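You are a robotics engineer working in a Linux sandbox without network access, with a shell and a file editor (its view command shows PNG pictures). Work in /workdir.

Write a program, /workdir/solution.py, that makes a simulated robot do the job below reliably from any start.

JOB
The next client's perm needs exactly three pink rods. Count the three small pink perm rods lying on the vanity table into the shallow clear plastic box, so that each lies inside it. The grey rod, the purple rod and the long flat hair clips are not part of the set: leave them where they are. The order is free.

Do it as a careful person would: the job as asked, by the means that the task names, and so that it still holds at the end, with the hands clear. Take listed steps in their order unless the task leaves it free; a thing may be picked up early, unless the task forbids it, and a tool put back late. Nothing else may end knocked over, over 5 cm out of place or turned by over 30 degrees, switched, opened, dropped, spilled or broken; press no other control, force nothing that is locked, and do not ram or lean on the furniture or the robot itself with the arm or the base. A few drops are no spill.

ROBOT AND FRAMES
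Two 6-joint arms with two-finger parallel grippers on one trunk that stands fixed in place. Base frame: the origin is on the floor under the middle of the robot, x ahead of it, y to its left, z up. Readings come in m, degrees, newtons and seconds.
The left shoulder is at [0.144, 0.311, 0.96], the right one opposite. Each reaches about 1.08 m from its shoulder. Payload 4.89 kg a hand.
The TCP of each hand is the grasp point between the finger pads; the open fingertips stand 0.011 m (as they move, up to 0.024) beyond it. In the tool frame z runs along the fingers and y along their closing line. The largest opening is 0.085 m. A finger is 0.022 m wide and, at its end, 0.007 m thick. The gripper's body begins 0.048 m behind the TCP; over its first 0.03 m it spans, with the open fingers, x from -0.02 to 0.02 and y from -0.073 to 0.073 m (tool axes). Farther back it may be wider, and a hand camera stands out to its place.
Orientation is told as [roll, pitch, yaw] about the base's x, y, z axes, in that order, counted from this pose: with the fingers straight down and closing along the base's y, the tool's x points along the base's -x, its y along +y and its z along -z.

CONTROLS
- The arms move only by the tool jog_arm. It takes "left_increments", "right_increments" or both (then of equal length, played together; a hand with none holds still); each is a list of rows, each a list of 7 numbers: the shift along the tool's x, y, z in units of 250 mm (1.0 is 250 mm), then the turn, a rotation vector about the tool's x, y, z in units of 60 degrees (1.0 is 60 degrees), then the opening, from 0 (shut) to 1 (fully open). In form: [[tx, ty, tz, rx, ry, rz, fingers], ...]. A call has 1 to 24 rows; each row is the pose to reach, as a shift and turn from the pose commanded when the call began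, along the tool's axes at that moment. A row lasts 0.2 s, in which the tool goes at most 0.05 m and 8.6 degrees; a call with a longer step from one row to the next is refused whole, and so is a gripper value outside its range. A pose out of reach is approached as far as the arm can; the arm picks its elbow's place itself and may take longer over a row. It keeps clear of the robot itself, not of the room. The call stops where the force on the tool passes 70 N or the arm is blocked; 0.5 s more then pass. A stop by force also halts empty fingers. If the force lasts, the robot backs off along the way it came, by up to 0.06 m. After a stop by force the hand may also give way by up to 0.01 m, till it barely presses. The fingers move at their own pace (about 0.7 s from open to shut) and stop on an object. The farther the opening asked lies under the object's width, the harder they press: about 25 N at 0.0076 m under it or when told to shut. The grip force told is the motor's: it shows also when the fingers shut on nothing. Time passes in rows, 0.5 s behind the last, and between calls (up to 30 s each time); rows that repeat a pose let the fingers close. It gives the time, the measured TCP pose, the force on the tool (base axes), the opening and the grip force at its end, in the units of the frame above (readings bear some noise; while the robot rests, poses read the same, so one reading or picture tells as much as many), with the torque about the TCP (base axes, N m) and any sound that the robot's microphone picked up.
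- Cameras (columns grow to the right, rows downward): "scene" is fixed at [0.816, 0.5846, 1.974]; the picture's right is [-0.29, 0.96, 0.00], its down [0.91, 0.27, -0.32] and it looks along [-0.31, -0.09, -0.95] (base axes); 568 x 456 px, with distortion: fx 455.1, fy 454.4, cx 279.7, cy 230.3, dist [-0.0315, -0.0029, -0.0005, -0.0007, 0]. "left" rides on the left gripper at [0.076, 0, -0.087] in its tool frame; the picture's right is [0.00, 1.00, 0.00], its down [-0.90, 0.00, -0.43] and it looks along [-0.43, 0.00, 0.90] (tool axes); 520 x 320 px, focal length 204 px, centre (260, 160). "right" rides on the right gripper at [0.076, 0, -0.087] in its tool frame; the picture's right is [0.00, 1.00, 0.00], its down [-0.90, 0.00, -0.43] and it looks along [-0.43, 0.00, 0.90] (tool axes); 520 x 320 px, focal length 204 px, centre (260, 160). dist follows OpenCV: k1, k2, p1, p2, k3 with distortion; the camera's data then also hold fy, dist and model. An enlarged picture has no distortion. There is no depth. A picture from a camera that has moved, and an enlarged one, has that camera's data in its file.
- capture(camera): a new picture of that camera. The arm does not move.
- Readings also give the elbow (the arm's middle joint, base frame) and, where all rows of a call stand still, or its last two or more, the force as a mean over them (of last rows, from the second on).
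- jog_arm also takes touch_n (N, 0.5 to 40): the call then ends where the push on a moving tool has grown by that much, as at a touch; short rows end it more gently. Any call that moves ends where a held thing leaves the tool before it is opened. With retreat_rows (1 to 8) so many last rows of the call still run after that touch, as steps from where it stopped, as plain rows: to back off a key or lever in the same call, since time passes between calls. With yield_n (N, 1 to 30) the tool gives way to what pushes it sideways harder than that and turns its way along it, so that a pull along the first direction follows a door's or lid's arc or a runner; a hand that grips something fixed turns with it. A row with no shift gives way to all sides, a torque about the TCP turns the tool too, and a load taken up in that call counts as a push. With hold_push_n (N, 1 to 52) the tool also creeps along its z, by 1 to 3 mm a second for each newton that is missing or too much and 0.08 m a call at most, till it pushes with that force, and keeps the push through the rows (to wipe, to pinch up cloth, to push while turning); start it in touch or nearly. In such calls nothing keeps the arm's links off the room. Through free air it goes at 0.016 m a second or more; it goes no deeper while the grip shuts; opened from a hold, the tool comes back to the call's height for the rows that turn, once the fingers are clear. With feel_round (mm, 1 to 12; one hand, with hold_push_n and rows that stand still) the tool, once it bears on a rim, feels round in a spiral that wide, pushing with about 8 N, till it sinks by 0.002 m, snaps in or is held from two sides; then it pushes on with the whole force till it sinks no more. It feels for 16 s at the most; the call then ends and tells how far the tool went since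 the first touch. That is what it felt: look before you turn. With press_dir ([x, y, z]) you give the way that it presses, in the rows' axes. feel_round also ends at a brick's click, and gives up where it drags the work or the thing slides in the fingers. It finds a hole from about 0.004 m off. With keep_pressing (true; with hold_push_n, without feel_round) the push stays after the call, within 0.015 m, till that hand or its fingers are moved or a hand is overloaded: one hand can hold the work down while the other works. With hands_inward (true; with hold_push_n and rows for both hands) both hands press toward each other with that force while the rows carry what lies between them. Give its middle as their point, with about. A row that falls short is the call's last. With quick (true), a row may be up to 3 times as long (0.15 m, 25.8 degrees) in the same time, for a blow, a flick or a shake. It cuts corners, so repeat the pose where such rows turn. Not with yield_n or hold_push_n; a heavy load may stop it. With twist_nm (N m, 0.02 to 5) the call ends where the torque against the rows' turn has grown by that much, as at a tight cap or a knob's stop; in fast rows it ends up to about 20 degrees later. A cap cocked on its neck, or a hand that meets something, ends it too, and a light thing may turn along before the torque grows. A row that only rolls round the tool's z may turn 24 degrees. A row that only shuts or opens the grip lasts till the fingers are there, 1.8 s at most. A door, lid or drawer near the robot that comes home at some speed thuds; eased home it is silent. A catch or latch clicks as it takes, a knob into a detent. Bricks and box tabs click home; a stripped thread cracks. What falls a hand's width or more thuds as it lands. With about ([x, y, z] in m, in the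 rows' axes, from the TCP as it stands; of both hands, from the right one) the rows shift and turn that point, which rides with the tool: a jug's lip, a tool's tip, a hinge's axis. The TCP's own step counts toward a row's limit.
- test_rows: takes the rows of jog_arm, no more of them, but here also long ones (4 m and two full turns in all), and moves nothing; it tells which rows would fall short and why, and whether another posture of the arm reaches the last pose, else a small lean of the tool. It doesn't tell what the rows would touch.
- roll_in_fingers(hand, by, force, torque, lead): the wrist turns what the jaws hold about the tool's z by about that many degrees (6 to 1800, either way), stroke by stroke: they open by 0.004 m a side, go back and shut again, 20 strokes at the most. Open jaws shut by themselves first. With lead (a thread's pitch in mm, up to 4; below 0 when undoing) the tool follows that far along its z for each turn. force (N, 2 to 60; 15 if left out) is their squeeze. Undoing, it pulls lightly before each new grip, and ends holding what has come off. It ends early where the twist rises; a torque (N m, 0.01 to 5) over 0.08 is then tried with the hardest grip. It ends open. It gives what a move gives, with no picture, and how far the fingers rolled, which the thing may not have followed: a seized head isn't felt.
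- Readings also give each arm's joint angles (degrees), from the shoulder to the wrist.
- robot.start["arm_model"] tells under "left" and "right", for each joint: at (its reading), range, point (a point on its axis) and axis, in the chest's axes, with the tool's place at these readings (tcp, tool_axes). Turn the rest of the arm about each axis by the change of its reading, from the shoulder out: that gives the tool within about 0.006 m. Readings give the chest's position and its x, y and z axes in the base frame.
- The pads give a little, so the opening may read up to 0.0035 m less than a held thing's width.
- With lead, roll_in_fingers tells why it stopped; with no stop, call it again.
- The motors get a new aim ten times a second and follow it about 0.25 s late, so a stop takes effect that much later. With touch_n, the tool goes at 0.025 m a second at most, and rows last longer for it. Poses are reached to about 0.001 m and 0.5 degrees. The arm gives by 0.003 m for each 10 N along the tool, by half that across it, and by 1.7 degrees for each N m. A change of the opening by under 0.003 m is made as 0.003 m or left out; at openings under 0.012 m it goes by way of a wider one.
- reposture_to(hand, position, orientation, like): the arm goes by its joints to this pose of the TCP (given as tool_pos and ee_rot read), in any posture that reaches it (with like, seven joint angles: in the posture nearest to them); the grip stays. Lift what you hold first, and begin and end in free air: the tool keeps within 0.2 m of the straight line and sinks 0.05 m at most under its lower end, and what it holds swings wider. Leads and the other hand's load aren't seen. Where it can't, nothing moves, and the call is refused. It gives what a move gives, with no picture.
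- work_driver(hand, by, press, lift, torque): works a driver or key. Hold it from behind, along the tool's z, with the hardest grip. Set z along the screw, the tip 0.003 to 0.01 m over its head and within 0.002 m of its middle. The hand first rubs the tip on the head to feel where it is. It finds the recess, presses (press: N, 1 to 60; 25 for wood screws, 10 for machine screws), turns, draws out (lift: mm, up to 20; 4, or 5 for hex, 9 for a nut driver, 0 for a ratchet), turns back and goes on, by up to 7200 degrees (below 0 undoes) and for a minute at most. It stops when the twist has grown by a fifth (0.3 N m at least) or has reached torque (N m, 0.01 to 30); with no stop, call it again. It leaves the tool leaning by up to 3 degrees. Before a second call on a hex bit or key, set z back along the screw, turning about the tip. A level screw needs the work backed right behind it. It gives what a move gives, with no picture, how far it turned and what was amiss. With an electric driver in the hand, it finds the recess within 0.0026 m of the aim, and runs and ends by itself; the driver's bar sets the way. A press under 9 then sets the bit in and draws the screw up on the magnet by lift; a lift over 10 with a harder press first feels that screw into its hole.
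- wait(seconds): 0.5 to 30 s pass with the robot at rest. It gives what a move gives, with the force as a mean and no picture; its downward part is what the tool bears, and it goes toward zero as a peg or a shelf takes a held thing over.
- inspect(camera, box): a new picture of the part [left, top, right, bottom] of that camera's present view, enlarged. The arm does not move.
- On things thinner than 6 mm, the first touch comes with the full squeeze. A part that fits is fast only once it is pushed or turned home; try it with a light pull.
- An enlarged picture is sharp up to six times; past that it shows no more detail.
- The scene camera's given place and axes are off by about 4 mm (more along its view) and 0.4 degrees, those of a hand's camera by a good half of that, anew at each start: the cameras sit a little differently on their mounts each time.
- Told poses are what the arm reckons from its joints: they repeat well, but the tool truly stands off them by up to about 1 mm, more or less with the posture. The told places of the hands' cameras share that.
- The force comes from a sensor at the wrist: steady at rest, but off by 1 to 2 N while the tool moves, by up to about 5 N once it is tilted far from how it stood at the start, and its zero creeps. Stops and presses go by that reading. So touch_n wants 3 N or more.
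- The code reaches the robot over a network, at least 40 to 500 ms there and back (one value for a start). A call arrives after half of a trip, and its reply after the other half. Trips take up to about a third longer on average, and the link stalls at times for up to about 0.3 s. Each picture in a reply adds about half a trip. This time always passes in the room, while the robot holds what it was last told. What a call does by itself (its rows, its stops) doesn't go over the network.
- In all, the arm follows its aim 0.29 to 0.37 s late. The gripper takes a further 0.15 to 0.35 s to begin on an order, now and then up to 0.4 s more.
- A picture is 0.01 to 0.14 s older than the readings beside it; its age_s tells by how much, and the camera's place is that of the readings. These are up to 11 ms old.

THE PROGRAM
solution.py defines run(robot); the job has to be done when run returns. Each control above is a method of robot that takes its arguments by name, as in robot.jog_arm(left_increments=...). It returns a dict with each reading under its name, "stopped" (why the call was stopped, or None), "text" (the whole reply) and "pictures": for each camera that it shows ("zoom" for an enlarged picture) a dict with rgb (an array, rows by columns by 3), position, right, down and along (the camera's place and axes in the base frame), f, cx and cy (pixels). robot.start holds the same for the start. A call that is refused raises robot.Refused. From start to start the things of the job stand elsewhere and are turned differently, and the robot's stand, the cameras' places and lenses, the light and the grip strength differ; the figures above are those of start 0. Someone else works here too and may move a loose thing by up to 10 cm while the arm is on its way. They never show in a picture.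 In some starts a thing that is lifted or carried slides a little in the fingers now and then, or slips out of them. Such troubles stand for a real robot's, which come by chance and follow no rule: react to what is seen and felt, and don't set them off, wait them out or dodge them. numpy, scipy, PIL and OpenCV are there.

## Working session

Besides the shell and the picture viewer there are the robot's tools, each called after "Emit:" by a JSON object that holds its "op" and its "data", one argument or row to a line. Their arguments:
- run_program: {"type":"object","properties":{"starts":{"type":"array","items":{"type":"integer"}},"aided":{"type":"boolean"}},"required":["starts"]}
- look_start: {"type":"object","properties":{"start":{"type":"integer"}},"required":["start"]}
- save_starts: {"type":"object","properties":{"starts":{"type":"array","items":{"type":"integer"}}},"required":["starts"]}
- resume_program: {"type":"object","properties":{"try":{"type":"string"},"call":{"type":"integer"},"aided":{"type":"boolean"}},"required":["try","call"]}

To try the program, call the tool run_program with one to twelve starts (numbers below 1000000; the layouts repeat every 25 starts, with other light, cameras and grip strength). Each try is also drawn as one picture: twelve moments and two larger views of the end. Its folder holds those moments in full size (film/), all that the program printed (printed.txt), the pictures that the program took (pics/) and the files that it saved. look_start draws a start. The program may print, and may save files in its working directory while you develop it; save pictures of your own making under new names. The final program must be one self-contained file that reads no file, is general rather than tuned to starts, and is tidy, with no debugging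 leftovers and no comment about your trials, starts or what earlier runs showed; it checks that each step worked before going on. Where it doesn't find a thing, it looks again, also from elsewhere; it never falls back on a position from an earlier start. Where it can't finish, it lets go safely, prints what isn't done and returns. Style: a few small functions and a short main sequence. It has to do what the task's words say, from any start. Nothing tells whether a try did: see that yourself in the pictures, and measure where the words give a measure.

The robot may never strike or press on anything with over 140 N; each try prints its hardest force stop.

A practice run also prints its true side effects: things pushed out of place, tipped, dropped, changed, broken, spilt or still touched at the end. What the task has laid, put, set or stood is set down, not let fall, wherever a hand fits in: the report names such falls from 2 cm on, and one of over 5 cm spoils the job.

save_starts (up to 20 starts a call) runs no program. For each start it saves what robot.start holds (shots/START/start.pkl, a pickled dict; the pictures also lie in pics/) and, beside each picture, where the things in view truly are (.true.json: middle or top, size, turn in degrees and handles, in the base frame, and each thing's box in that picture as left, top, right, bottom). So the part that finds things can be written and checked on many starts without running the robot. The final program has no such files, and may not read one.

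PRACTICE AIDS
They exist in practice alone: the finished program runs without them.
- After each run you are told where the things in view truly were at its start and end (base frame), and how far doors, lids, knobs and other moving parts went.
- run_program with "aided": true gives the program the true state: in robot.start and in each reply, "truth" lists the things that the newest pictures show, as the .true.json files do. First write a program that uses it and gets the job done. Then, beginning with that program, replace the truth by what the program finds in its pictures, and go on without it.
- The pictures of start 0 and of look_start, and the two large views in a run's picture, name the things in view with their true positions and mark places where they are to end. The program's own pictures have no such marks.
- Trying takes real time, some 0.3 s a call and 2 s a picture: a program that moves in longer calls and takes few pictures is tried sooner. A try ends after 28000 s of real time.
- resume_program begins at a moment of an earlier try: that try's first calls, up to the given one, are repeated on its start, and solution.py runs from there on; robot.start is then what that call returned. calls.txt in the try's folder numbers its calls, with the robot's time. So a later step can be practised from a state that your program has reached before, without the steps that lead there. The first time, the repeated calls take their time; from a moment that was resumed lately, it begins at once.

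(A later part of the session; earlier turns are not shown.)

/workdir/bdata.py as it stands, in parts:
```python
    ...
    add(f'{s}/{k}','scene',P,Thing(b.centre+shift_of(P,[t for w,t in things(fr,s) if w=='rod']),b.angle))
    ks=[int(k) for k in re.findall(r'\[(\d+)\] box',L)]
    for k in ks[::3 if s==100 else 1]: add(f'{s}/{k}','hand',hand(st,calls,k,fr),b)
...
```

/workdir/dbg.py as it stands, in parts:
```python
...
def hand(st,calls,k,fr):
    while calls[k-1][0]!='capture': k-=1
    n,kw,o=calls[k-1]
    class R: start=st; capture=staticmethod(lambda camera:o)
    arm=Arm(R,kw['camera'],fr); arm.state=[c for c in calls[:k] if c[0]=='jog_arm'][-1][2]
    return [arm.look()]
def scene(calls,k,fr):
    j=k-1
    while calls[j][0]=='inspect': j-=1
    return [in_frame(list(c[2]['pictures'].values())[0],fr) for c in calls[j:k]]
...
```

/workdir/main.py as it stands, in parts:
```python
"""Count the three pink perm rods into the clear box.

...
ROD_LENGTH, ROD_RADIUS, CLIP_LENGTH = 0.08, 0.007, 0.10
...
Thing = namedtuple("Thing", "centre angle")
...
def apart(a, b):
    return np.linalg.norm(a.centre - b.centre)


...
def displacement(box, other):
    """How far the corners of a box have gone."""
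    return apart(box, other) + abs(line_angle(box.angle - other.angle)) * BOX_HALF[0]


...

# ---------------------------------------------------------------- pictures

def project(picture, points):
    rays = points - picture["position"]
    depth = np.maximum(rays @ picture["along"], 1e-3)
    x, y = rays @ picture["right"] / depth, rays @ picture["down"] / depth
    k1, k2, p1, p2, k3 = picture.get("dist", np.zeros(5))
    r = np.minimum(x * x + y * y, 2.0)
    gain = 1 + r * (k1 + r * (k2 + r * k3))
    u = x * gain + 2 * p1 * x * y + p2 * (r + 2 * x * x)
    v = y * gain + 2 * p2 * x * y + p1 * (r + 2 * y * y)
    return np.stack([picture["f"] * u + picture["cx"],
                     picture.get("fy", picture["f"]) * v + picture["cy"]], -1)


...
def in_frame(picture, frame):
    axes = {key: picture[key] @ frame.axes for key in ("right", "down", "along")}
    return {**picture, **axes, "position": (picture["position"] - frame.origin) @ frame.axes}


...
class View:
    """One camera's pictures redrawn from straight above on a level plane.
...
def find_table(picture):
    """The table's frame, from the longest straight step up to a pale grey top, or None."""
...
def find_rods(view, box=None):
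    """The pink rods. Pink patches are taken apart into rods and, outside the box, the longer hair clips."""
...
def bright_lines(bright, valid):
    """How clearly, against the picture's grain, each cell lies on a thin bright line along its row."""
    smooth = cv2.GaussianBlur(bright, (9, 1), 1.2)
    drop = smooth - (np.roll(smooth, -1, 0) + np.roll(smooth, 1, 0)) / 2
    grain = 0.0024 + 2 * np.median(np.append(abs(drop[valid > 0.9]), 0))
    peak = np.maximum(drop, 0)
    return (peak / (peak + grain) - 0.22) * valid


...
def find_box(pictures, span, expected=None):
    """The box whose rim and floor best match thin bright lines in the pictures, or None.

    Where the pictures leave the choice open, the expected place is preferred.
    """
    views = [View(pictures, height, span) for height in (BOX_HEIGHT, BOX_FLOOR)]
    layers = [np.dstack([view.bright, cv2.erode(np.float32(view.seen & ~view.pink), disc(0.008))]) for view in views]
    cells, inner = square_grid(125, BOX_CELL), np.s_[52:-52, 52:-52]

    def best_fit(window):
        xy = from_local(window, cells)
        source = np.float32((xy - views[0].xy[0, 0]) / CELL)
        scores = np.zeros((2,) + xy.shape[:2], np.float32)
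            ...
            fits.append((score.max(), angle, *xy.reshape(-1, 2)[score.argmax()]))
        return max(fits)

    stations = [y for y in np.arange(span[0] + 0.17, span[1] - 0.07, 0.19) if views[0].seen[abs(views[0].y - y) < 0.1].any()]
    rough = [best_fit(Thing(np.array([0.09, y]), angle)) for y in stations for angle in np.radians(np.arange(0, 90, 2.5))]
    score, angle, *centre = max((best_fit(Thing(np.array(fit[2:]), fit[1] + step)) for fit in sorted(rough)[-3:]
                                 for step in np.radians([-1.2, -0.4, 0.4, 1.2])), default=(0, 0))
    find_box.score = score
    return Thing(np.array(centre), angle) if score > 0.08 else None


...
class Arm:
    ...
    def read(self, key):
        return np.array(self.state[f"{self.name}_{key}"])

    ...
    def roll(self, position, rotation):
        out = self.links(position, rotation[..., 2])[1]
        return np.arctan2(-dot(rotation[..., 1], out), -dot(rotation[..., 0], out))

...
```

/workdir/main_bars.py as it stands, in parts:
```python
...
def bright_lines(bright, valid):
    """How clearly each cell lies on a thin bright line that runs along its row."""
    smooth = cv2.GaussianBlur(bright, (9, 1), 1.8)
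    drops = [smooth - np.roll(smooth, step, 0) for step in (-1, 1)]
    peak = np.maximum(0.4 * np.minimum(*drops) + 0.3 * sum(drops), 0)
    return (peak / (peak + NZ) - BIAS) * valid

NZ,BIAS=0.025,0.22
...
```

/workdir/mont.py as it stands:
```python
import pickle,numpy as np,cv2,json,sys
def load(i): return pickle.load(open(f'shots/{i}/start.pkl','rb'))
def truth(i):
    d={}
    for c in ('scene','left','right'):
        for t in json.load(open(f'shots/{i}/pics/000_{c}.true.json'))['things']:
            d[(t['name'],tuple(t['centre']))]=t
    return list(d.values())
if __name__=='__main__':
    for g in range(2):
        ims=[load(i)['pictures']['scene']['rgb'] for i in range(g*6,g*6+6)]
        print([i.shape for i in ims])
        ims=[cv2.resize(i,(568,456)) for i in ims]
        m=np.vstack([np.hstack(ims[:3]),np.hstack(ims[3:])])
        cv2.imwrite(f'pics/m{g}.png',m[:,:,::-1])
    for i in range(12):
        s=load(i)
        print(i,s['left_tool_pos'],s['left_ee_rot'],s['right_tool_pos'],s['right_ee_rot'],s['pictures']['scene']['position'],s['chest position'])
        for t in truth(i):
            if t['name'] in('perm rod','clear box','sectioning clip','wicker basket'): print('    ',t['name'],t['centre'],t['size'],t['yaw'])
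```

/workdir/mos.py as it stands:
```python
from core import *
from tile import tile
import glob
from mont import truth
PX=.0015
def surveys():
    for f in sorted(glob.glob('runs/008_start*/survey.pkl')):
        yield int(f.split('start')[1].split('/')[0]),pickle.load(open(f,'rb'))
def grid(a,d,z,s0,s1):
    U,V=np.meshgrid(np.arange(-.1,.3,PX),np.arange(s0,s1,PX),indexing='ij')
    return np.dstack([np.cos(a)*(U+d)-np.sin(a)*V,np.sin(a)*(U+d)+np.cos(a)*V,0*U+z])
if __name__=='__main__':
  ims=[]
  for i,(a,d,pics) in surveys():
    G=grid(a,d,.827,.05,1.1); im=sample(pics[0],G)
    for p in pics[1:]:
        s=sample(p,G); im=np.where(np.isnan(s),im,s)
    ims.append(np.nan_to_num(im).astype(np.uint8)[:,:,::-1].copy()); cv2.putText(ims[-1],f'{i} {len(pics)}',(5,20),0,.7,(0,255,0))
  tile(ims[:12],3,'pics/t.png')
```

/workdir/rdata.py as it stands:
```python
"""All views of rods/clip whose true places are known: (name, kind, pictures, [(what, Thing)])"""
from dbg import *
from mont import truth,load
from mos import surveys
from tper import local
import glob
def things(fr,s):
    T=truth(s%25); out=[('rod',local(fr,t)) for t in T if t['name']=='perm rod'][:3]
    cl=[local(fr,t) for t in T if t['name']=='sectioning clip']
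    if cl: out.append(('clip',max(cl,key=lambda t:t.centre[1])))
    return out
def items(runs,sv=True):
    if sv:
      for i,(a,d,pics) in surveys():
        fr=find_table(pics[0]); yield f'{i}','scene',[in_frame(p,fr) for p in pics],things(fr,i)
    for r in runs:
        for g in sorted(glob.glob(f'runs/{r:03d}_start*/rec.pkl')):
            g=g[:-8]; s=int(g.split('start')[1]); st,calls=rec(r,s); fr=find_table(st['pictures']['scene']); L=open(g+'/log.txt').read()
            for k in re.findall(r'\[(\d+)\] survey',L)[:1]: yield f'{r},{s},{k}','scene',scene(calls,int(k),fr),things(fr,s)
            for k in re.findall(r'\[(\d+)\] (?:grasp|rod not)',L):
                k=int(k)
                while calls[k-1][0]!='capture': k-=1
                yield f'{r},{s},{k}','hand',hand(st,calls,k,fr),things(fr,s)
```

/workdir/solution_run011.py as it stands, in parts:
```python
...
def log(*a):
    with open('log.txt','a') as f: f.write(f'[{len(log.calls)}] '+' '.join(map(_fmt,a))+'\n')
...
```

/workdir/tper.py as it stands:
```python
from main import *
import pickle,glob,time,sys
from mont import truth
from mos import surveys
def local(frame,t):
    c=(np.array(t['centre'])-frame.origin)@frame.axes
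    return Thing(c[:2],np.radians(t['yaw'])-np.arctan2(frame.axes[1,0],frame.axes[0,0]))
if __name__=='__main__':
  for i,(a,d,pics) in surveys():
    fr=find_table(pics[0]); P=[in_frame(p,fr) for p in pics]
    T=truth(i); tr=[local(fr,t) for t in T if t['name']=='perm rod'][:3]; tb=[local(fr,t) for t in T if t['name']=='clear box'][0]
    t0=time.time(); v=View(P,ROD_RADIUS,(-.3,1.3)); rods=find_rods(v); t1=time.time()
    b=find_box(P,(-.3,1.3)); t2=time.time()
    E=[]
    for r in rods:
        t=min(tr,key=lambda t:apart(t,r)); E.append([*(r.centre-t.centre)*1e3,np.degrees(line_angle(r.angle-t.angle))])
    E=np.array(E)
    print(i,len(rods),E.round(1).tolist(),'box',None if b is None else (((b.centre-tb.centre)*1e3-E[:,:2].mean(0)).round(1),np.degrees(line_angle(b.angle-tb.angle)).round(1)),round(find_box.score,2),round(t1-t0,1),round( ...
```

```bash
cd /workdir && python3 - <<'P'
s=open('main.py').read()
s=s.replace('''    drop = smooth - (np.roll(smooth, -1, 0) + np.roll(smooth, 1, 0)) / 2
    grain = 0.0024 + 2 * np.median(np.append(abs(drop[valid > 0.9]), 0))
    peak = np.maximum(drop, 0)
''','''    drops = [smooth - np.roll(smooth, step, 0) for step in (-1, 1)]
    grain = 0.0024 + 2 * np.median(np.append(abs(drops[0][valid > 0.9]), 0))
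    peak = np.maximum(sum(drops) / 2, 0)
''')
open('main.py','w').write(s)
P
cat > rtest.py <<'P'
from rdata import *
# every survey must give three rods; no picture may give a rod at the clip's place
N=0
def tbox(fr,s): return local(fr,[t for t in truth(s%25) if t['name']=='clear box'][0])
for i,(a,d,pics) in surveys():
    fr=find_table(pics[0]); R=find_rods(View([in_frame(p,fr) for p in pics],ROD_RADIUS,(-.5,1.3))); N+=1
    if len(R)!=3: print(i,len(R))
for r in map(int,sys.argv[1:]):
  for g in sorted(glob.glob(f'runs/{r:03d}_start*/rec.pkl')):
    g=g[:-8]; s=int(g.split('start')[1]); st,calls=rec(r,s); fr=find_table(st['pictures']['scene']); L=open(g+'/log.txt').read()
    clip=[t for w,t in things(fr,s) if w=='clip']
    for k,w in re.findall(r'\[(\d+)\] (survey|grasp|rod not|close look|box)',L):
        k=int(k)
        while not calls[k-1][2]['pictures']: k-=1
        sc=calls[k-1][1]['camera']=='scene'
        if sc and w!='survey': continue
        P=scene(calls,k,fr) if sc else hand(st,calls,k,fr); N+=1
        R=find_rods(View(P,ROD_RADIUS,(-.5,1.3)),tbox(fr,s))
        if w=='survey' and len(R)!=3 or w in('grasp','rod not') and not R or any(apart(c,x)<.03 for c in clip for x in R): print(f'{r},{s},{k}',w,[x.centre.round(3).tolist() for x in R],flush=True)
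print(N)
P
cat > btest.py <<'P'
from rdata import *
def tbox(fr,s): return local(fr,[t for t in truth(s%25) if t['name']=='clear box'][0])
def rep(name,b,f): return (name,round(find_box.score,3),None if f is None else round(displacement(b,f)*1e3))
S=[];NUL=[];H=[];HF=[];HN=[]
for i,(a,d,pics) in surveys():
    if i%3: continue
    fr=find_table(pics[0]); P=[in_frame(p,fr) for p in pics]; b=tbox(fr,i)
    S.append(rep(i,b,find_box(P,(-.2,1.3))))
    NUL.append(rep(i,b,find_box(P,(-.4,b.centre[1]-.13))))
print('scene',S); print('null',NUL,flush=True)
for r in map(int,sys.argv[1:]):
  for f in sorted(glob.glob(f'runs/{r:03d}_start*/rec.pkl')):
    f=f[:-8]; s=int(f.split('start')[1]); st,calls=rec(r,s); fr=find_table(st['pictures']['scene']); L=open(f+'/log.txt').read(); b=tbox(fr,s)
    for k in [int(k) for k in re.findall(r'\[(\d+)\] box',L)][::3 if s==100 else 1]:
        P=hand(st,calls,k,fr); sp=b.centre[1]+np.array([-.265,.265])
        H.append(rep(f'{s}/{k}',b,find_box(P,sp,b))); HF.append(rep(f'{s}/{k}',b,find_box(P,sp)))
    for k in [int(k) for k in re.findall(r'\[(\d+)\] grasp',L)][:1]:
        P=hand(st,calls,k,fr); y=P[0]['position'][1]; HN.append(rep(f'{s}/{k}',b,find_box(P,(y-.3,y+.3))))
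print('hand',H); print('hand free',HF); print('hand at rods',HN)
P
(python3 rtest.py 9 10 11 > rt.out 2>&1 &) ; time python3 btest.py 9 10 11; cat rt.out
```

```text
scene [(33, np.float32(0.507), 8), (39, np.float32(0.476), 12), (42, np.float32(0.549), 2), (45, np.float32(0.428), 6), (48, np.float32(0.516), 13)]
null [(33, np.float32(0.271), 832), (39, np.float32(0.093), 1086), (42, np.float32(0.149), 641), (45, np.float32(0.116), 348), (48, np.float32(0.11), 542)]
hand [('100/18', np.float32(0.244), 1), ('100/24', np.float32(0.247), 5), ('100/51', np.float32(0.25), 3), ('100/76', np.float32(0.337), 3), ('100/101', np.float32(0.313), 4), ('103/17', np.float32(0.393), 6), ('103/53', np.float32(0.414), 6), ('103/73', np.float32(0.361), 6), ('103/75', np.float32(0.386), 6), ('111/17', np.float32(0.258), 2), ('111/40', np.float32(0.276), 3), ('111/60', np.float32(0.301), 2), ('114/19', np.float32(0.128), 8), ('114/58', np.float32(0.265), 4), ('114/83', np.float32(0.348), 1), ('128/18', np.float32(0.318), 1), ('128/39', np.float32(0.353), 7), ('128/60', np.float32(0.305), 2), ('130/20', np.float32(0.251), 7), ('130/22', np.float32(0.273), 8), ('130/44', np.float32(0.137), 5), ('130/67', np.float32(0.314), 8), ('151/17', np.float32(0.339), 2), ('151/37', np.float32(0.264), 2), ('151/57', np.float32(0.258), 1), ('152/17', np.float32(0.245), 4), ('152/37', np.float32(0.415), 2), ('152/57', np.float32(0.286), 3), ('154/17', np.float32(0.279), 5), ('154/41', np.float32(0.378), 3), ('154/61', np.float32(0.273), 1), ('154/81', np.float32(0.347), 3), ('156/18', np.float32(0.339), 7), ('156/39', np.float32(0.199), 1), ('156/63', np.float32(0.165), 2), ('157/17', np.float32(0.339), 4), ('157/37', np.float32(0.492), 5), ('157/57', np.float32(0.436), 4), ('158/18', np.float32(0.19), 2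), ('158/39', np.float32(0.319), 3), ('158/60', np.float32(0.245), 2), ('159/18', np.float32(0.2), 1), ('159/42', np.float32(0.292), 3), ('159/63', np.float32(0.252), 3), ('160/18', np.float32(0.245), 4), ('160/40', np.float32(0.304), 4), ('160/61', np.float32(0.249), 6), ('162/18', np.float32(0.187), 2), ('162/39', np.float32(0.231), 10), ('162/63', np.float32(0.188), 4), ('163/18', np.float32(0.238), 9), ('163/39', np.float32(0.329), 4), ('163/60', np.float32(0.286), 2)]
hand free [('100/18', np.float32(0.191), 2), ('100/24', np.float32(0.21), 8), ('100/51', np.float32(0.216), 3), ('100/76', np.float32(0.302), 3), ('100/101', np.float32(0.279), 4), ('103/17', np.float32(0.359), 6), ('103/53', np.float32(0.38), 6), ('103/73', np.float32(0.327), 6), ('103/75', np.float32(0.353), 6), ('111/17', np.float32(0.223), 2), ('111/40', np.float32(0.241), 3), ('111/60', np.float32(0.266), 2), ('114/19', np.float32(0.096), 8), ('114/58', np.float32(0.23), 4), ('114/83', np.float32(0.313), 1), ('128/18', np.float32(0.283), 1), ('128/39', np.float32(0.322), 7), ('128/60', np.float32(0.27), 2), ('130/20', np.float32(0.219), 7), ('130/22', np.float32(0.24), 8), ('130/44', np.float32(0.103), 7), ('130/67', np.float32(0.285), 8), ('151/17', np.float32(0.304), 2), ('151/37', np.float32(0.229), 2), ('151/57', np.float32(0.223), 1), ('152/17', np.float32(0.21), 4), ('152/37', np.float32(0.38), 2), ('152/57', np.float32(0.251), 3), ('154/17', np.float32(0.245), 5), ('154/41', np.float32(0.343), 3), ('154/61', np.float32(0.238), 1), ('154/81', np.float32(0.313), 3), ('156/18', np.float32(0.31), 9), ('156/39', np.float32(0.164), 1), ('156/63', np.float32(0.135), 16), ('157/17', np.float32(0.305), 4), ('157/37', np.float32(0.457), 5), ('157/57', np.float32(0.401), 4), ('158/18', np.float32(0.196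), 37), ('158/39', np.float32(0.284), 3), ('158/60', np.float32(0.216), 2), ('159/18', np.float32(0.159), 9), ('159/42', np.float32(0.257), 3), ('159/63', np.float32(0.217), 3), ('160/18', np.float32(0.21), 4), ('160/40', np.float32(0.27), 4), ('160/61', np.float32(0.214), 6), ('162/18', np.float32(0.153), 9), ('162/39', np.float32(0.208), 10), ('162/63', np.float32(0.157), 10), ('163/18', np.float32(0.207), 9), ('163/39', np.float32(0.295), 4), ('163/60', np.float32(0.251), 2)]
hand at rods [('100/15', np.float32(0.109), 4), ('103/14', np.float32(0.139), 424), ('111/14', np.float32(0.131), 288), ('114/16', np.float32(0.063), None), ('128/15', np.float32(0.15), 214), ('130/17', np.float32(0.115), 296), ('151/14', np.float32(0.236), 120), ('152/14', np.float32(0.106), 195), ('154/14', np.float32(0.092), 387), ('156/15', np.float32(0.162), 110), ('157/14', np.float32(0.072), None), ('158/15', np.float32(0.097), 480), ('159/15', np.float32(0.15), 319), ('160/15', np.float32(0.092), 335), ('162/15', np.float32(0.139), 255), ('163/15', np.float32(0.127), 274)]
real	2m15.158s
user	2m13.316s
sys	0m0.650s
```

```bash
cd /workdir && sleep 100; cat rt.out; python3 - <<'P'
s=open('main.py').read()
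s=s.replace('''    return Thing(np.array(centre), angle) if score > 0.08 else None
''','''    box = Thing(np.array(centre), angle)
    return box if score > 0.25 or (score > 0.08 and expected and displacement(box, expected) < 0.025) else None
''')
s=s.replace('''    Where the pictures leave the choice open, the expected place is preferred.
''','''    The expected place is preferred where the choice is open, and takes less evidence.
''')
open('main.py','w').write(s)
P
```

```text
200
```

```bash
cd /workdir && cat main.py dev.py > solution.py && cp main.py main_v12.py && python3 -c "import solution"
```

```text
(no output)
```

Emit:
{"op": "run_program", "data": {
  "starts": [165,166,167,168,169,170,171,172,173,174,175]
}}

```text
start 165: the program ran to its end; ended at 153 s after 96 calls; force stops 0; side effects: none; picture: runs/012_start165/film.png
truly, at the start (base frame, m): perm rod middle [0.993, 0.179, 0.828], turned 59.0 degrees; clear box middle [0.856, -0.039, 0.837], turned 76.0 degrees; perm rod middle [0.75, -0.284, 0.828], turned -38.0 degrees; perm rod middle [0.707, -0.349, 0.828], turned 177.0 degrees; perm rod middle [1.216, 0.248, 0.828], turned 21.0 degrees; perm rod middle [1.29, 0.319, 0.828], turned -149.0 degrees; pleated face mask middle [0.489, -0.558, 1.143], turned -128.0 degrees; sectioning clip lever middle [0.622, -0.396, 0.832], turned to -0.0 degrees (shut 0.0, open 30.0); sectioning clip lever middle [0.594, -0.467, 0.832], turned to -0.0 degrees (shut 0.0, open 30.0); sectioning clip middle [0.622, -0.396, 0.821], turned -115.0 degrees; sectioning clip middle [0.594, -0.466, 0.821], turned -160.0 degrees; lattice table bin middle [0.665, -0.572, 0.915], turned -135.0 degrees; make-up brush middle [0.737,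 -0.498, 0.909], turned -109.0 degrees; comb middle [0.766, -0.504, 0.914], turned 66.0 degrees; lattice brush pot middle [0.75, -0.502, 0.878], turned -135.0 degrees; powder compact lid middle [0.542, -0.662, 0.85], turned to -0.0 degrees (shut 0.0, open 115.0)
truly, at the end (base frame, m): perm rod middle [0.864, 0.002, 0.831], turned -13.0 degrees; clear box middle [0.856, -0.039, 0.837], turned 76.0 degrees; perm rod middle [0.843, -0.077, 0.831], turned -15.0 degrees; perm rod middle [0.854, -0.033, 0.831], turned 166.0 degrees; perm rod middle [1.216, 0.248, 0.828], turned 21.0 degrees; perm rod middle [1.29, 0.319, 0.828], turned -149.0 degrees; pleated face mask middle [0.489, -0.558, 1.143], turned -128.0 degrees; right glass cabinet door middle [0.408, -0.684, 1.282], turned to 7.0 degrees (shut 0.0, open 100.0); sectioning clip lever middle [0.594, -0.467, 0.832], turned to -0.0 degrees (shut 0.0, open 30.0); sectioning clip lever middle [0.622, -0.396, 0.832], turned to -0.0 degrees (shut 0.0, open 30.0); sectioning clip middle [0.622, -0.396, 0.821], turned -115.0 degrees; lattice table bin middle [0.665, -0.572, 0.915], turned -135.0 degrees; powder compact lid middle [0.542, -0.662, 0.85], turned to -0.0 degrees (shut 0.0, open 115.0); nail polish bottle middle [0.49, -0.708, 0.872], turned -135.0 degrees; powder compact middle [0.543, -0.662, 0.841], turned -135.0 degrees; nail polish bottle middle [0.465, -0.733, 0.872], turned -135.0 degrees
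truly, parts that move: sectioning clip lever turns from 0 (shut) to 30 (open) degrees: -0 at the start, -0 to -0 on the way, -0 at the end; sectioning clip lever turns from 0 (shut) to 30 (open) degrees: -0 at the start, -0 to -0 on the way, -0 at the end; powder compact lid turns from 0 (shut) to 115 (open) degrees: -0 at the start, -0 to -0 on the way, -0 at the end; right glass cabinet door turns from 0 (shut) to 100 (open) degrees: 7 at the start, 7 to 7 on the way, 7 at the end; sectioning clip lever turns from 0 (shut) to 30 (open) degrees: -0 at the start, -0 to -0 on the way, -0 at the end; sectioning clip lever turns from 0 (shut) to 30 (open) degrees: -0 at the start, -0 to -0 on the way, -0 at the end; sectioning clip lever turns from 0 (shut) to 30 (open) degrees: -0 at the start, -0 to -0 on the way, -0 at the end; sectioning clip lever turns from 0 (shut) to 30 (open) degrees: -0 at the start, -0 to -0 on the way, -0 at the end
Done: three pink rods lie in the box.

start 166: the program ran to its end; ended at 126 s after 68 calls; force stops 0; side effects: none; picture: runs/012_start166/film.png
truly, at the start (base frame, m): perm rod middle [1.019, 0.046, 0.828], turned -140.0 degrees; clear box middle [0.88, -0.088, 0.837], turned 110.0 degrees; perm rod middle [0.711, -0.289, 0.828], turned 3.0 degrees; perm rod middle [0.762, -0.22, 0.828], turned 109.0 degrees; perm rod middle [1.121, 0.166, 0.828], turned 71.0 degrees; perm rod middle [1.31, 0.392, 0.828], turned -88.0 degrees; pleated face mask middle [0.56, -0.558, 1.143], turned -128.0 degrees; sectioning clip lever middle [0.693, -0.396, 0.832], turned to -0.0 degrees (shut 0.0, open 30.0); sectioning clip middle [0.693, -0.396, 0.821], turned -115.0 degrees; make-up brush middle [0.807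, -0.498, 0.909], turned -109.0 degrees; sectioning clip lever middle [0.664, -0.467, 0.832], turned to -0.0 degrees (shut 0.0, open 30.0); sectioning clip middle [0.665, -0.467, 0.821], turned -160.0 degrees; lattice table bin middle [0.735, -0.573, 0.915], turned -135.0 degrees; comb middle [0.837, -0.504, 0.914], turned 66.0 degrees; lattice brush pot middle [0.82, -0.502, 0.878], turned -135.0 degrees; paper tissue middle [0.893, -0.354, 0.884], its own corners [[0.971, -0.292, 0.889], [0.91, -0.378, 0.889], [0.813, -0.418, 0.885], [0.867, -0.313, 0.823]], 76% lying open
truly, at the end (base frame, m): perm rod middle [0.861, -0.085, 0.831], turned -84.0 degrees; clear box middle [0.88, -0.088, 0.837], turned 110.0 degrees; perm rod middle [0.901, -0.102, 0.831], turned 65.0 degrees; perm rod middle [0.895, -0.149, 0.831], turned -160.0 degrees; perm rod middle [1.121, 0.166, 0.828], turned 71.0 degrees; perm rod middle [1.31, 0.392, 0.828], turned -88.0 degrees; pleated face mask middle [0.56, -0.558, 1.143], turned -128.0 degrees; right glass cabinet door middle [0.479, -0.684, 1.282], turned to 7.0 degrees (shut 0.0, open 100.0); sectioning clip lever middle [0.664, -0.467, 0.832], turned to -0.0 degrees (shut 0.0, open 30.0); sectioning clip middle [0.665, -0.467, 0.821], turned -160.0 degrees; sectioning clip lever middle [0.693, -0.396, 0.832], turned to -0.0 degrees (shut 0.0, open 30.0); sectioning clip middle [0.693, -0.396, 0.821], turned -115.0 degrees
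truly, parts that move: sectioning clip lever turns from 0 (shut) to 30 (open) degrees: -0 at the start, -0 to -0 on the way, -0 at the end; sectioning clip lever turns from 0 (shut) to 30 (open) degrees: -0 at the start, -0 to -0 on the way, -0 at the end; right glass cabinet door turns from 0 (shut) to 100 (open) degrees: 7 at the start, 7 to 7 on the way, 7 at the end; rose water spray trigger turns from 0 (shut) to 22 (open) degrees: -0 at the start, -0 to -0 on the way, -0 at the end; sectioning clip lever turns from 0 (shut) to 30 (open) degrees: -0 at the start, -0 to -0 on the way, -0 at the end
Done: three pink rods lie in the box.

start 167: the program ran to its end; ended at 110 s after 68 calls; force stops 0; side effects: none; picture: runs/012_start167/film.png
truly, at the start (base frame, m): perm rod middle [0.525, 0.705, 0.828], turned -95.0 degrees; clear box middle [0.547, 0.535, 0.837], turned 30.0 degrees; perm rod middle [0.58, 0.29, 0.828], turned 150.0 degrees; perm rod middle [0.696, 0.218, 0.828], turned 38.0 degrees; perm rod middle [0.573, 0.953, 0.828], turned -171.0 degrees; perm rod middle [0.626, 0.848, 0.828], turned 29.0 degrees; pleated face mask middle [0.691, -0.099, 1.143], turned -83.0 degrees; sectioning clip lever middle [0.67, 0.11, 0.832], turned to -0.0 degrees (shut 0.0, open 30.0); sectioning clip lever middle [0.7, 0.04, 0.832], turned to -0.0 degrees (shut 0.0, open 30.0); sectioning clip middle [0.67, 0.11, 0.821], turned -70.0 degrees; sectioning clip middle [0.7, 0.04, 0.821], turned -115.0 degrees; lattice table bin middle [0.825, 0.015, 0.915], turned -90.0 degrees; make-up brush middle [0.823, 0.118, 0.909], turned -64.0 degrees; comb middle [0.848, 0.135, 0.914], turned 111.0 degrees; lattice brush pot middle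 [0.835, 0.125, 0.878], turned -90.0 degrees; right glass cabinet door middle [0.722, -0.246, 1.282], turned to 7.0 degrees (shut 0.0, open 100.0)
truly, at the end (base frame, m): perm rod middle [0.556, 0.573, 0.831], turned -166.0 degrees; clear box middle [0.547, 0.535, 0.837], turned 30.0 degrees; perm rod middle [0.499, 0.521, 0.831], turned -163.0 degrees; perm rod middle [0.566, 0.531, 0.831], turned 30.0 degrees; perm rod middle [0.573, 0.953, 0.828], turned -171.0 degrees; perm rod middle [0.626, 0.848, 0.828], turned 29.0 degrees; pleated face mask middle [0.691, -0.099, 1.143], turned -83.0 degrees
truly, parts that move: sectioning clip lever turns from 0 (shut) to 30 (open) degrees: -0 at the start, -0 to -0 on the way, -0 at the end; sectioning clip lever turns from 0 (shut) to 30 (open) degrees: -0 at the start, -0 to -0 on the way, -0 at the end; right glass cabinet door turns from 0 (shut) to 100 (open) degrees: 7 at the start, 7 to 7 on the way, 7 at the end; sectioning clip lever turns from 0 (shut) to 30 (open) degrees: -0 at the start, -0 to -0 on the way, -0 at the end; reclining chair leg rest turns from 0 (shut) to 44 (open) degrees: -0 at the start, -0 to -0 on the way, -0 at the end
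Done: three pink rods lie in the box.

start 168: the program ran to its end; ended at 112 s after 68 calls; force stops 0; side effects: none; picture: runs/012_start168/film.png
truly, at the start (base frame, m): perm rod middle [0.981, 0.077, 0.828], turned 137.0 degrees; clear box middle [0.83, -0.073, 0.837], turned -54.0 degrees; perm rod middle [0.74, -0.135, 0.828], turned 177.0 degrees; perm rod middle [0.721, -0.224, 0.828], turned -67.0 degrees; perm rod middle [1.136, 0.229, 0.828], turned 161.0 degrees; perm rod middle [1.036, 0.162, 0.828], turned -94.0 degrees; pleated face mask middle [0.489, -0.558, 1.143], turned -128.0 degrees; sectioning clip lever middle [0.622, -0.396, 0.832], turned to -0.0 degrees (shut 0.0, open 30.0); sectioning clip middle [0.622, -0.396, 0.821], turned -115.0 degrees; make-up brush middle [0.737, -0.498, 0.909], turned -109.0 degrees; sectioning clip lever middle [0.594, -0.467, 0.832], turned to -0.0 degrees (shut 0.0, open 30.0); sectioning clip middle [0.594, -0.466, 0.821], turned -160.0 degrees; paper tissue middle [0.822, -0.354, 0.884], its own corners [[0.9, -0.291, 0.889], [0.839, -0.378, 0.889], [0.742, -0.418, 0.885], [0.796, -0.313, 0.823]], 76% lying open; comb middle [0.766, -0.504, 0.914], turned 66.0 degrees; lattice table bin middle [0.665, -0.572, 0.915], turned -135.0 degrees; lattice brush pot middle [0.75, -0.502, 0.878], turned -135.0 degrees
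truly, at the end (base frame, m): perm rod middle [0.825, -0.038, 0.831], turned 125.0 degrees; clear box middle [0.83, -0.073, 0.837], turned -54.0 degrees; perm rod middle [0.855, -0.111, 0.831], turned -144.0 degrees; perm rod middle [0.815, -0.088, 0.831], turned -9.0 degrees; perm rod middle [1.136, 0.229, 0.828], turned 161.0 degrees; perm rod middle [1.036, 0.162, 0.828], turned -94.0 degrees; pleated face mask middle [0.489, -0.558, 1.143], turned -128.0 degrees; right glass cabinet door middle [0.408, -0.684, 1.282], turned to 7.0 degrees (shut 0.0, open 100.0); sectioning clip lever middle [0.594, -0.467, 0.832], turned to -0.0 degrees (shut 0.0, open 30.0); sectioning clip lever middle [0.622, -0.396, 0.832], turned to -0.0 degrees (shut 0.0, open 30.0); sectioning clip middle [0.594, -0.466, 0.821], turned -160.0 degrees; sectioning clip middle [0.622, -0.396, 0.821], turned -115.0 degrees; lattice table bin middle [0.665, -0.572, 0.915], turned -135.0 degrees
truly, parts that move: sectioning clip lever turns from 0 (shut) to 30 (open) degrees: -0 at the start, -0 to -0 on the way, -0 at the end; sectioning clip lever turns from 0 (shut) to 30 (open) degrees: -0 at the start, -0 to -0 on the way, -0 at the end; right glass cabinet door turns from 0 (shut) to 100 (open) degrees: 7 at the start, 7 to 7 on the way, 7 at the end; sectioning clip lever turns from 0 (shut) to 30 (open) degrees: -0 at the start, -0 to -0 on the way, -0 at the end
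Done: three pink rods lie in the box.

start 169: the program ran to its end; ended at 130 s after 76 calls; force stops 0; side effects: none; picture: runs/012_start169/film.png
truly, at the start (base frame, m): perm rod middle [1.01, 0.009, 0.828], turned 124.0 degrees; clear box middle [0.884, -0.083, 0.837], turned -88.0 degrees; perm rod middle [0.75, -0.199, 0.828], turned 122.0 degrees; perm rod middle [0.569, -0.359, 0.828], turned -104.0 degrees; perm rod middle [1.114, 0.083, 0.828], turned -128.0 degrees; perm rod middle [1.228, 0.324, 0.828], turned -96.0 degrees; pleated face mask middle [0.56, -0.558, 1.143], turned -128.0 degrees; sectioning clip lever middle [0.693, -0.396, 0.832], turned to -0.0 degrees (shut 0.0, open 30.0); sectioning clip lever middle [0.664, -0.467, 0.832], turned to -0.0 degrees (shut 0.0, open 30.0); sectioning clip middle [0.693, -0.396, 0.821], turned -115.0 degrees; sectioning clip middle [0.665, -0.467, 0.821], turned -160.0 degrees; lattice table bin middle [0.735, -0.573, 0.915], turned -135.0 degrees; make-up brush middle [0.807, -0.498, 0.909], turned -109.0 degrees; right glass cabinet door middle [0.479, -0.684, 1.282], turned to 7.0 degrees (shut 0.0, open 100.0); comb middle [0.837, -0.504, 0.914], turned 66.0 degrees; lattice brush pot middle [0.82, -0.502, 0.878], turned -135.0 degrees
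truly, at the end (base frame, m): perm rod middle [0.881, -0.049, 0.831], turned -177.0 degrees; clear box middle [0.884, -0.083, 0.837], turned -88.0 degrees; perm rod middle [0.883, -0.13, 0.831], turned -178.0 degrees; perm rod middle [0.883, -0.095, 0.831], turned -178.0 degrees; perm rod middle [1.114, 0.083, 0.828], turned -128.0 degrees; perm rod middle [1.228, 0.324, 0.828], turned -96.0 degrees; pleated face mask middle [0.56, -0.558, 1.143], turned -128.0 degrees; right glass cabinet door middle [0.479, -0.684, 1.282], turned to 7.0 degrees (shut 0.0, open 100.0); sectioning clip lever middle [0.664, -0.467, 0.832], turned to -0.0 degrees (shut 0.0, open 30.0); sectioning clip lever middle [0.693, -0.396, 0.832], turned to -0.0 degrees (shut 0.0, open 30.0); sectioning clip middle [0.693, -0.396, 0.821], turned -115.0 degrees
truly, parts that move: sectioning clip lever turns from 0 (shut) to 30 (open) degrees: -0 at the start, -0 to -0 on the way, -0 at the end; sectioning clip lever turns from 0 (shut) to 30 (open) degrees: -0 at the start, -0 to -0 on the way, -0 at the end; right glass cabinet door turns from 0 (shut) to 100 (open) degrees: 7 at the start, 7 to 7 on the way, 7 at the end; rose water spray trigger turns from 0 (shut) to 22 (open) degrees: -0 at the start, -0 to -0 on the way, -0 at the end; sectioning clip lever turns from 0 (shut) to 30 (open) degrees: -0 at the start, -0 to -0 on the way, -0 at the end
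Done: three pink rods lie in the box.

start 170: the program ran to its end; ended at 111 s after 68 calls; force stops 0; side effects: none; picture: runs/012_start170/film.png
truly, at the start (base frame, m): perm rod middle [0.649, 0.693, 0.828], turned -165.0 degrees; clear box middle [0.616, 0.452, 0.837], turned -90.0 degrees; perm rod middle [0.629, 0.198, 0.828], turned -1.0 degrees; perm rod middle [0.717, 0.254, 0.828], turned 118.0 degrees; perm rod middle [0.641, 0.634, 0.828], turned -35.0 degrees; perm rod middle [0.623, 0.82, 0.828], turned -42.0 degrees; pleated face mask middle [0.741, -0.099, 1.143], turned -83.0 degrees; sectioning clip lever middle [0.72, 0.11, 0.832], turned to -0.0 degrees (shut 0.0, open 30.0)
truly, at the end (base frame, m): perm rod middle [0.614, 0.492, 0.831], turned 180.0 degrees; clear box middle [0.616, 0.452, 0.837], turned -90.0 degrees; perm rod middle [0.619, 0.452, 0.831], turned 0.0 degrees; perm rod middle [0.616, 0.407, 0.831], turned 180.0 degrees; perm rod middle [0.641, 0.634, 0.828], turned -35.0 degrees; perm rod middle [0.623, 0.82, 0.828], turned -42.0 degrees
truly, parts that move: sectioning clip lever turns from 0 (shut) to 30 (open) degrees: -0 at the start, -0 to -0 on the way, -0 at the end; sectioning clip lever turns from 0 (shut) to 30 (open) degrees: -0 at the start, -0 to -0 on the way, -0 at the end; sectioning clip lever turns from 0 (shut) to 30 (open) degrees: -0 at the start, -0 to -0 on the way, -0 at the end; rose water spray trigger turns from 0 (shut) to 22 (open) degrees: -0 at the start, -0 to -0 on the way, -0 at the end; aloe water spray trigger turns from 0 (shut) to 22 (open) degrees: -0 at the start, -0 to -0 on the way, -0 at the end; reclining chair leg rest turns from 0 (shut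) to 44 (open) degrees: -0 at the start, -0 to -0 on the way, -0 at the end
Done: three pink rods lie in the box.

start 171: the program ran to its end; ended at 140 s after 77 calls; force stops 0; side effects: none; picture: runs/012_start171/film.png
truly, at the start (base frame, m): perm rod middle [1.038, 0.122, 0.828], turned -173.0 degrees; clear box middle [0.861, -0.112, 0.837], turned -37.0 degrees; perm rod middle [0.68, -0.298, 0.828], turned 51.0 degrees; perm rod middle [0.578, -0.348, 0.828], turned -76.0 degrees; perm rod middle [0.982, 0.012, 0.828], turned 74.0 degrees; perm rod middle [1.128, 0.137, 0.828], turned -140.0 degrees; pleated face mask middle [0.56, -0.558, 1.143], turned -128.0 degrees; sectioning clip lever middle [0.693, -0.396, 0.832], turned to -0.0 degrees (shut 0.0, open 30.0); sectioning clip middle [0.693, -0.396, 0.821], turned -115.0 degrees; sectioning clip lever middle [0.665, -0.467, 0.832], turned to -0.0 degrees (shut 0.0, open 30.0); sectioning clip middle [0.665, -0.466, 0.821], turned -160.0 degrees; make-up brush middle [0.807, -0.498, 0.909], turned -109.0 degrees; lattice table bin middle [0.736, -0.572, 0.915], turned -135.0 degrees; right glass cabinet door middle [0.479, -0.684, 1.282], turned to 7.0 degrees (shut 0.0, open 100.0); comb middle [0.837, -0.504, 0.914], turned 66.0 degrees; lattice brush pot middle [0.82, -0.502, 0.878], turned -135.0 degrees
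truly, at the end (base frame, m): perm rod middle [0.842, -0.084, 0.831], turned 144.0 degrees; clear box middle [0.861, -0.112, 0.837], turned -37.0 degrees; perm rod middle [0.896, -0.136, 0.831], turned 53.0 degrees; perm rod middle [0.826, -0.113, 0.831], turned -51.0 degrees; perm rod middle [0.982, 0.012, 0.828], turned 74.0 degrees; perm rod middle [1.128, 0.137, 0.828], turned -140.0 degrees; pleated face mask middle [0.56, -0.558, 1.143], turned -128.0 degrees; right glass cabinet door middle [0.479, -0.684, 1.282], turned to 7.0 degrees (shut 0.0, open 100.0); cold cream jar middle [0.555, -0.742, 1.163], turned -135.0 degrees; sectioning clip lever middle [0.665, -0.467, 0.832], turned to -0.0 degrees (shut 0.0, open 30.0); cold cream jar lid middle [0.555, -0.742, 1.194], turned -135.0 degrees; sectioning clip middle [0.665, -0.466, 0.821], turned -160.0 degrees; sectioning clip lever middle [0.693, -0.396, 0.832], turned to -0.0 degrees (shut 0.0, open 30.0)
truly, parts that move: sectioning clip lever turns from 0 (shut) to 30 (open) degrees: -0 at the start, -0 to -0 on the way, -0 at the end; sectioning clip lever turns from 0 (shut) to 30 (open) degrees: -0 at the start, -0 to -0 on the way, -0 at the end; right glass cabinet door turns from 0 (shut) to 100 (open) degrees: 7 at the start, 7 to 7 on the way, 7 at the end; sectioning clip lever turns from 0 (shut) to 30 (open) degrees: -0 at the start, -0 to -0 on the way, -0 at the end; powder compact lid turns from 0 (shut) to 115 (open) degrees: -0 at the start, -0 to -0 on the way, -0 at the end
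Done: three pink rods lie in the box.

start 172: the program ran to its end; ended at 153 s after 76 calls; force stops 0; side effects: none; picture: runs/012_start172/film.png
truly, at the start (base frame, m): perm rod middle [0.909, 0.055, 0.828], turned -61.0 degrees; clear box middle [0.791, -0.068, 0.837], turned -140.0 degrees; perm rod middle [0.555, -0.333, 0.828], turned -52.0 degrees; perm rod middle [0.649, -0.299, 0.828], turned 112.0 degrees; perm rod middle [1.037, 0.086, 0.828], turned -67.0 degrees; perm rod middle [1.203, 0.144, 0.828], turned -177.0 degrees; pleated face mask middle [0.489, -0.558, 1.143], turned -128.0 degrees; lattice table bin middle [0.665, -0.572, 0.915], turned -135.0 degrees; make-up brush middle [0.737, -0.498, 0.909], turned -109.0 degrees; sectioning clip lever middle [0.594, -0.467, 0.832], turned to -0.0 degrees (shut 0.0, open 30.0); sectioning clip lever middle [0.622, -0.396, 0.832], turned to -0.0 degrees (shut 0.0, open 30.0); sectioning clip middle [0.594, -0.466, 0.821], turned -160.0 degrees; comb middle [0.766, -0.504, 0.914], turned 66.0 degrees; sectioning clip middle [0.622, -0.396, 0.821], turned -115.0 degrees; lattice brush pot middle [0.75, -0.502, 0.878], turned -135.0 degrees; powder compact lid middle [0.542, -0.662, 0.85], turned to -0.0 degrees (shut 0.0, open 115.0)
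truly, at the end (base frame, m): perm rod middle [0.825, -0.037, 0.831], turned -51.0 degrees; clear box middle [0.791, -0.068, 0.837], turned -140.0 degrees; perm rod middle [0.793, -0.066, 0.831], turned -50.0 degrees; perm rod middle [0.75, -0.099, 0.831], turned 130.0 degrees; perm rod middle [1.037, 0.086, 0.828], turned -67.0 degrees; perm rod middle [1.203, 0.144, 0.828], turned -177.0 degrees; pleated face mask middle [0.489, -0.558, 1.143], turned -128.0 degrees; right glass cabinet door middle [0.408, -0.684, 1.282], turned to 7.0 degrees (shut 0.0, open 100.0); sectioning clip lever middle [0.594, -0.467, 0.832], turned to -0.0 degrees (shut 0.0, open 30.0); sectioning clip middle [0.594, -0.466, 0.821], turned -160.0 degrees; sectioning clip lever middle [0.622, -0.396, 0.832], turned to -0.0 degrees (shut 0.0, open 30.0); powder compact lid middle [0.542, -0.662, 0.85], turned to -0.0 degrees (shut 0.0, open 115.0); nail polish bottle middle [0.49, -0.708, 0.872], turned -135.0 degrees; lattice table bin middle [0.665, -0.572, 0.915], turned -135.0 degrees; sectioning clip middle [0.622, -0.396, 0.821], turned -115.0 degrees; powder compact middle [0.543, -0.662, 0.841], turned -135.0 degrees
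truly, parts that move: sectioning clip lever turns from 0 (shut) to 30 (open) degrees: -0 at the start, -0 to -0 on the way, -0 at the end; sectioning clip lever turns from 0 (shut) to 30 (open) degrees: -0 at the start, -0 to -0 on the way, -0 at the end; powder compact lid turns from 0 (shut) to 115 (open) degrees: -0 at the start, -0 to -0 on the way, -0 at the end; right glass cabinet door turns from 0 (shut) to 100 (open) degrees: 7 at the start, 7 to 7 on the way, 7 at the end; sectioning clip lever turns from 0 (shut) to 30 (open) degrees: -0 at the start, -0 to -0 on the way, -0 at the end; reclining chair leg rest turns from 0 (shut) to 44 (open) degrees: -0 at the start, -0 to -0 on the way, -0 at the end
Done: three pink rods lie in the box.

start 173: the program ran to its end; ended at 113 s after 68 calls; force stops 0; side effects: none; picture: runs/012_start173/film.png
truly, at the start (base frame, m): perm rod middle [0.933, -0.014, 0.828], turned 120.0 degrees; clear box middle [0.788, -0.111, 0.837], turned -35.0 degrees; perm rod middle [0.545, -0.318, 0.828], turned 152.0 degrees; perm rod middle [0.695, -0.241, 0.828], turned 130.0 degrees; perm rod middle [1.051, 0.238, 0.828], turned 42.0 degrees; perm rod middle [0.995, 0.044, 0.828], turned 131.0 degrees; pleated face mask middle [0.489, -0.558, 1.143], turned -128.0 degrees; sectioning clip lever middle [0.622, -0.396, 0.832], turned to -0.0 degrees (shut 0.0, open 30.0); sectioning clip middle [0.622, -0.396, 0.821], turned -115.0 degrees; sectioning clip lever middle [0.594, -0.467, 0.832], turned to -0.0 degrees (shut 0.0, open 30.0); make-up brush middle [0.737, -0.498, 0.909], turned -109.0 degrees; sectioning clip middle [0.594, -0.466, 0.821], turned -160.0 degrees; lattice table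 bin middle [0.665, -0.572, 0.915], turned -135.0 degrees; comb middle [0.766, -0.504, 0.914], turned 66.0 degrees; lattice brush pot middle [0.75, -0.502, 0.878], turned -135.0 degrees; paper tissue middle [0.822, -0.354, 0.884], its own corners [[0.9, -0.291, 0.889], [0.839, -0.378, 0.889], [0.742, -0.418, 0.885], [0.796, -0.313, 0.823]], 76% lying open
truly, at the end (base frame, m): perm rod middle [0.82, -0.112, 0.831], turned 144.0 degrees; clear box middle [0.788, -0.111, 0.837], turned -35.0 degrees; perm rod middle [0.808, -0.155, 0.831], turned 159.0 degrees; perm rod middle [0.751, -0.105, 0.831], turned 144.0 degrees; perm rod middle [1.051, 0.238, 0.828], turned 42.0 degrees; perm rod middle [0.995, 0.044, 0.828], turned 131.0 degrees; pleated face mask middle [0.489, -0.558, 1.143], turned -128.0 degrees; right glass cabinet door middle [0.408, -0.684, 1.282], turned to 7.0 degrees (shut 0.0, open 100.0); sectioning clip lever middle [0.594, -0.467, 0.832], turned to -0.0 degrees (shut 0.0, open 30.0); sectioning clip lever middle [0.622, -0.396, 0.832], turned to -0.0 degrees (shut 0.0, open 30.0); sectioning clip middle [0.594, -0.466, 0.821], turned -160.0 degrees; sectioning clip middle [0.622, -0.396, 0.821], turned -115.0 degrees; lattice table bin middle [0.665, -0.572, 0.915], turned -135.0 degrees; powder compact lid middle [0.542, -0.662, 0.85], turned to -0.0 degrees (shut 0.0, open 115.0); powder compact middle [0.543, -0.662, 0.841], turned -135.0 degrees
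truly, parts that move: sectioning clip lever turns from 0 (shut) to 30 (open) degrees: -0 at the start, -0 to -0 on the way, -0 at the end; sectioning clip lever turns from 0 (shut) to 30 (open) degrees: -0 at the start, -0 to -0 on the way, -0 at the end; right glass cabinet door turns from 0 (shut) to 100 (open) degrees: 7 at the start, 7 to 7 on the way, 7 at the end; powder compact lid turns from 0 (shut) to 115 (open) degrees: -0 at the start, -0 to -0 on the way, -0 at the end; sectioning clip lever turns from 0 (shut) to 30 (open) degrees: -0 at the start, -0 to -0 on the way, -0 at the end
Done: three pink rods lie in the box.

start 174: the program ran to its end; ended at 119 s after 72 calls; force stops 0; side effects: none; picture: runs/012_start174/film.png
truly, at the start (base frame, m): perm rod middle [0.684, 0.694, 0.828], turned 20.0 degrees; clear box middle [0.688, 0.528, 0.837], turned -46.0 degrees; perm rod middle [0.726, 0.306, 0.828], turned 4.0 degrees; perm rod middle [0.686, 0.21, 0.828], turned -51.0 degrees; perm rod middle [0.685, 1.009, 0.828], turned -125.0 degrees; perm rod middle [0.753, 1.105, 0.828], turned 122.0 degrees; sectioning clip lever middle [0.8, 0.09, 0.832], turned to -0.0 degrees (shut 0.0, open 30.0); sectioning clip lever middle [0.77, 0.16, 0.832], turned to -0.0 degrees (shut 0.0, open 30.0); sectioning clip middle [0.8, 0.09, 0.821], turned -115.0 degrees; sectioning clip middle [0.77, 0.16, 0.821], turned -70.0 degrees; right glass cabinet door middle [0.822, -0.196, 1.282], turned to 7.0 degrees (shut 0.0, open 100.0); lattice table bin middle [0.925, 0.065, 0.915], turned -90.0 degrees; make-up brush middle [0.923, 0.168, 0.909], turned -64.0 degrees; powder compact lid middle [0.902, -0.085, 0.85], turned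 to -0.0 degrees (shut 0.0, open 115.0); powder compact middle [0.902, -0.085, 0.841], turned -90.0 degrees; nail polish bottle middle [0.897, -0.155, 0.872], turned -90.0 degrees
truly, at the end (base frame, m): perm rod middle [0.654, 0.564, 0.831], turned 44.0 degrees; clear box middle [0.688, 0.528, 0.837], turned -46.0 degrees; perm rod middle [0.721, 0.493, 0.831], turned 44.0 degrees; perm rod middle [0.681, 0.53, 0.831], turned 44.0 degrees; perm rod middle [0.685, 1.009, 0.828], turned -125.0 degrees; perm rod middle [0.753, 1.105, 0.828], turned 122.0 degrees
truly, parts that move: sectioning clip lever turns from 0 (shut) to 30 (open) degrees: -0 at the start, -0 to -0 on the way, -0 at the end; sectioning clip lever turns from 0 (shut) to 30 (open) degrees: -0 at the start, -0 to -0 on the way, -0 at the end; right glass cabinet door turns from 0 (shut) to 100 (open) degrees: 7 at the start, 7 to 7 on the way, 7 at the end; powder compact lid turns from 0 (shut) to 115 (open) degrees: -0 at the start, -0 to -0 on the way, -0 at the end; rose water spray trigger turns from 0 (shut) to 22 (open) degrees: -0 at the start, -0 to -0 on the way, -0 at the end; aloe water spray trigger turns from 0 (shut) to 22 (open) degrees: -0 at the start, -0 to -0 on the way, -0 at the end; sectioning clip lever turns from 0 (shut) to 30 (open) degrees: -0 at the start, -0 to -0 on the way, -0 at the end
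Done: three pink rods lie in the box.

start 175: the program ran to its end; ended at 136 s after 72 calls; force stops 0; side effects: none; picture: runs/012_start175/film.png
truly, at the start (base frame, m): perm rod middle [0.603, 0.605, 0.828], turned -98.0 degrees; clear box middle [0.578, 0.415, 0.837], turned -169.0 degrees; perm rod middle [0.686, 0.275, 0.828], turned -7.0 degrees; perm rod middle [0.59, 0.206, 0.828], turned -140.0 degrees; perm rod middle [0.534, 0.772, 0.828], turned -113.0 degrees; perm rod middle [0.55, 1.028, 0.828], turned -95.0 degrees; pleated face mask middle [0.691, -0.099, 1.143], turned -83.0 degrees; right glass cabinet door middle [0.722, -0.246, 1.282], turned to 7.0 degrees (shut 0.0, open 100.0); sectioning clip lever middle [0.67, 0.11, 0.832], turned to -0.0 degrees (shut 0.0, open 30.0); sectioning clip lever middle [0.7, 0.04, 0.832], turned to -0.0 degrees (shut 0.0, open 30.0); sectioning clip middle [0.67, 0.11, 0.821], turned -70.0 degrees; sectioning clip middle [0.7, 0.04, 0.821], turned -115.0 degrees; lattice table bin middle [0.825, 0.015, 0.915], turned -90.0 degrees; make-up brush middle [0.823, 0.118, 0.909], turned -64.0 degrees
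truly, at the end (base frame, m): perm rod middle [0.539, 0.426, 0.831], turned -169.0 degrees; clear box middle [0.578, 0.415, 0.837], turned -169.0 degrees; perm rod middle [0.605, 0.41, 0.831], turned 12.0 degrees; perm rod middle [0.535, 0.381, 0.831], turned 176.0 degrees; perm rod middle [0.534, 0.772, 0.828], turned -113.0 degrees; perm rod middle [0.55, 1.028, 0.828], turned -95.0 degrees; pleated face mask middle [0.691, -0.099, 1.143], turned -83.0 degrees
truly, parts that move: right glass cabinet door turns from 0 (shut) to 100 (open) degrees: 7 at the start, 7 to 7 on the way, 7 at the end; sectioning clip lever turns from 0 (shut) to 30 (open) degrees: -0 at the start, -0 to -0 on the way, -0 at the end; sectioning clip lever turns from 0 (shut) to 30 (open) degrees: -0 at the start, -0 to -0 on the way, -0 at the end; sectioning clip lever turns from 0 (shut) to 30 (open) degrees: -0 at the start, -0 to -0 on the way, -0 at the end; reclining chair leg rest turns from 0 (shut) to 44 (open) degrees: -0 at the start, -0 to -0 on the way, -0 at the end
Done: three pink rods lie in the box.
```

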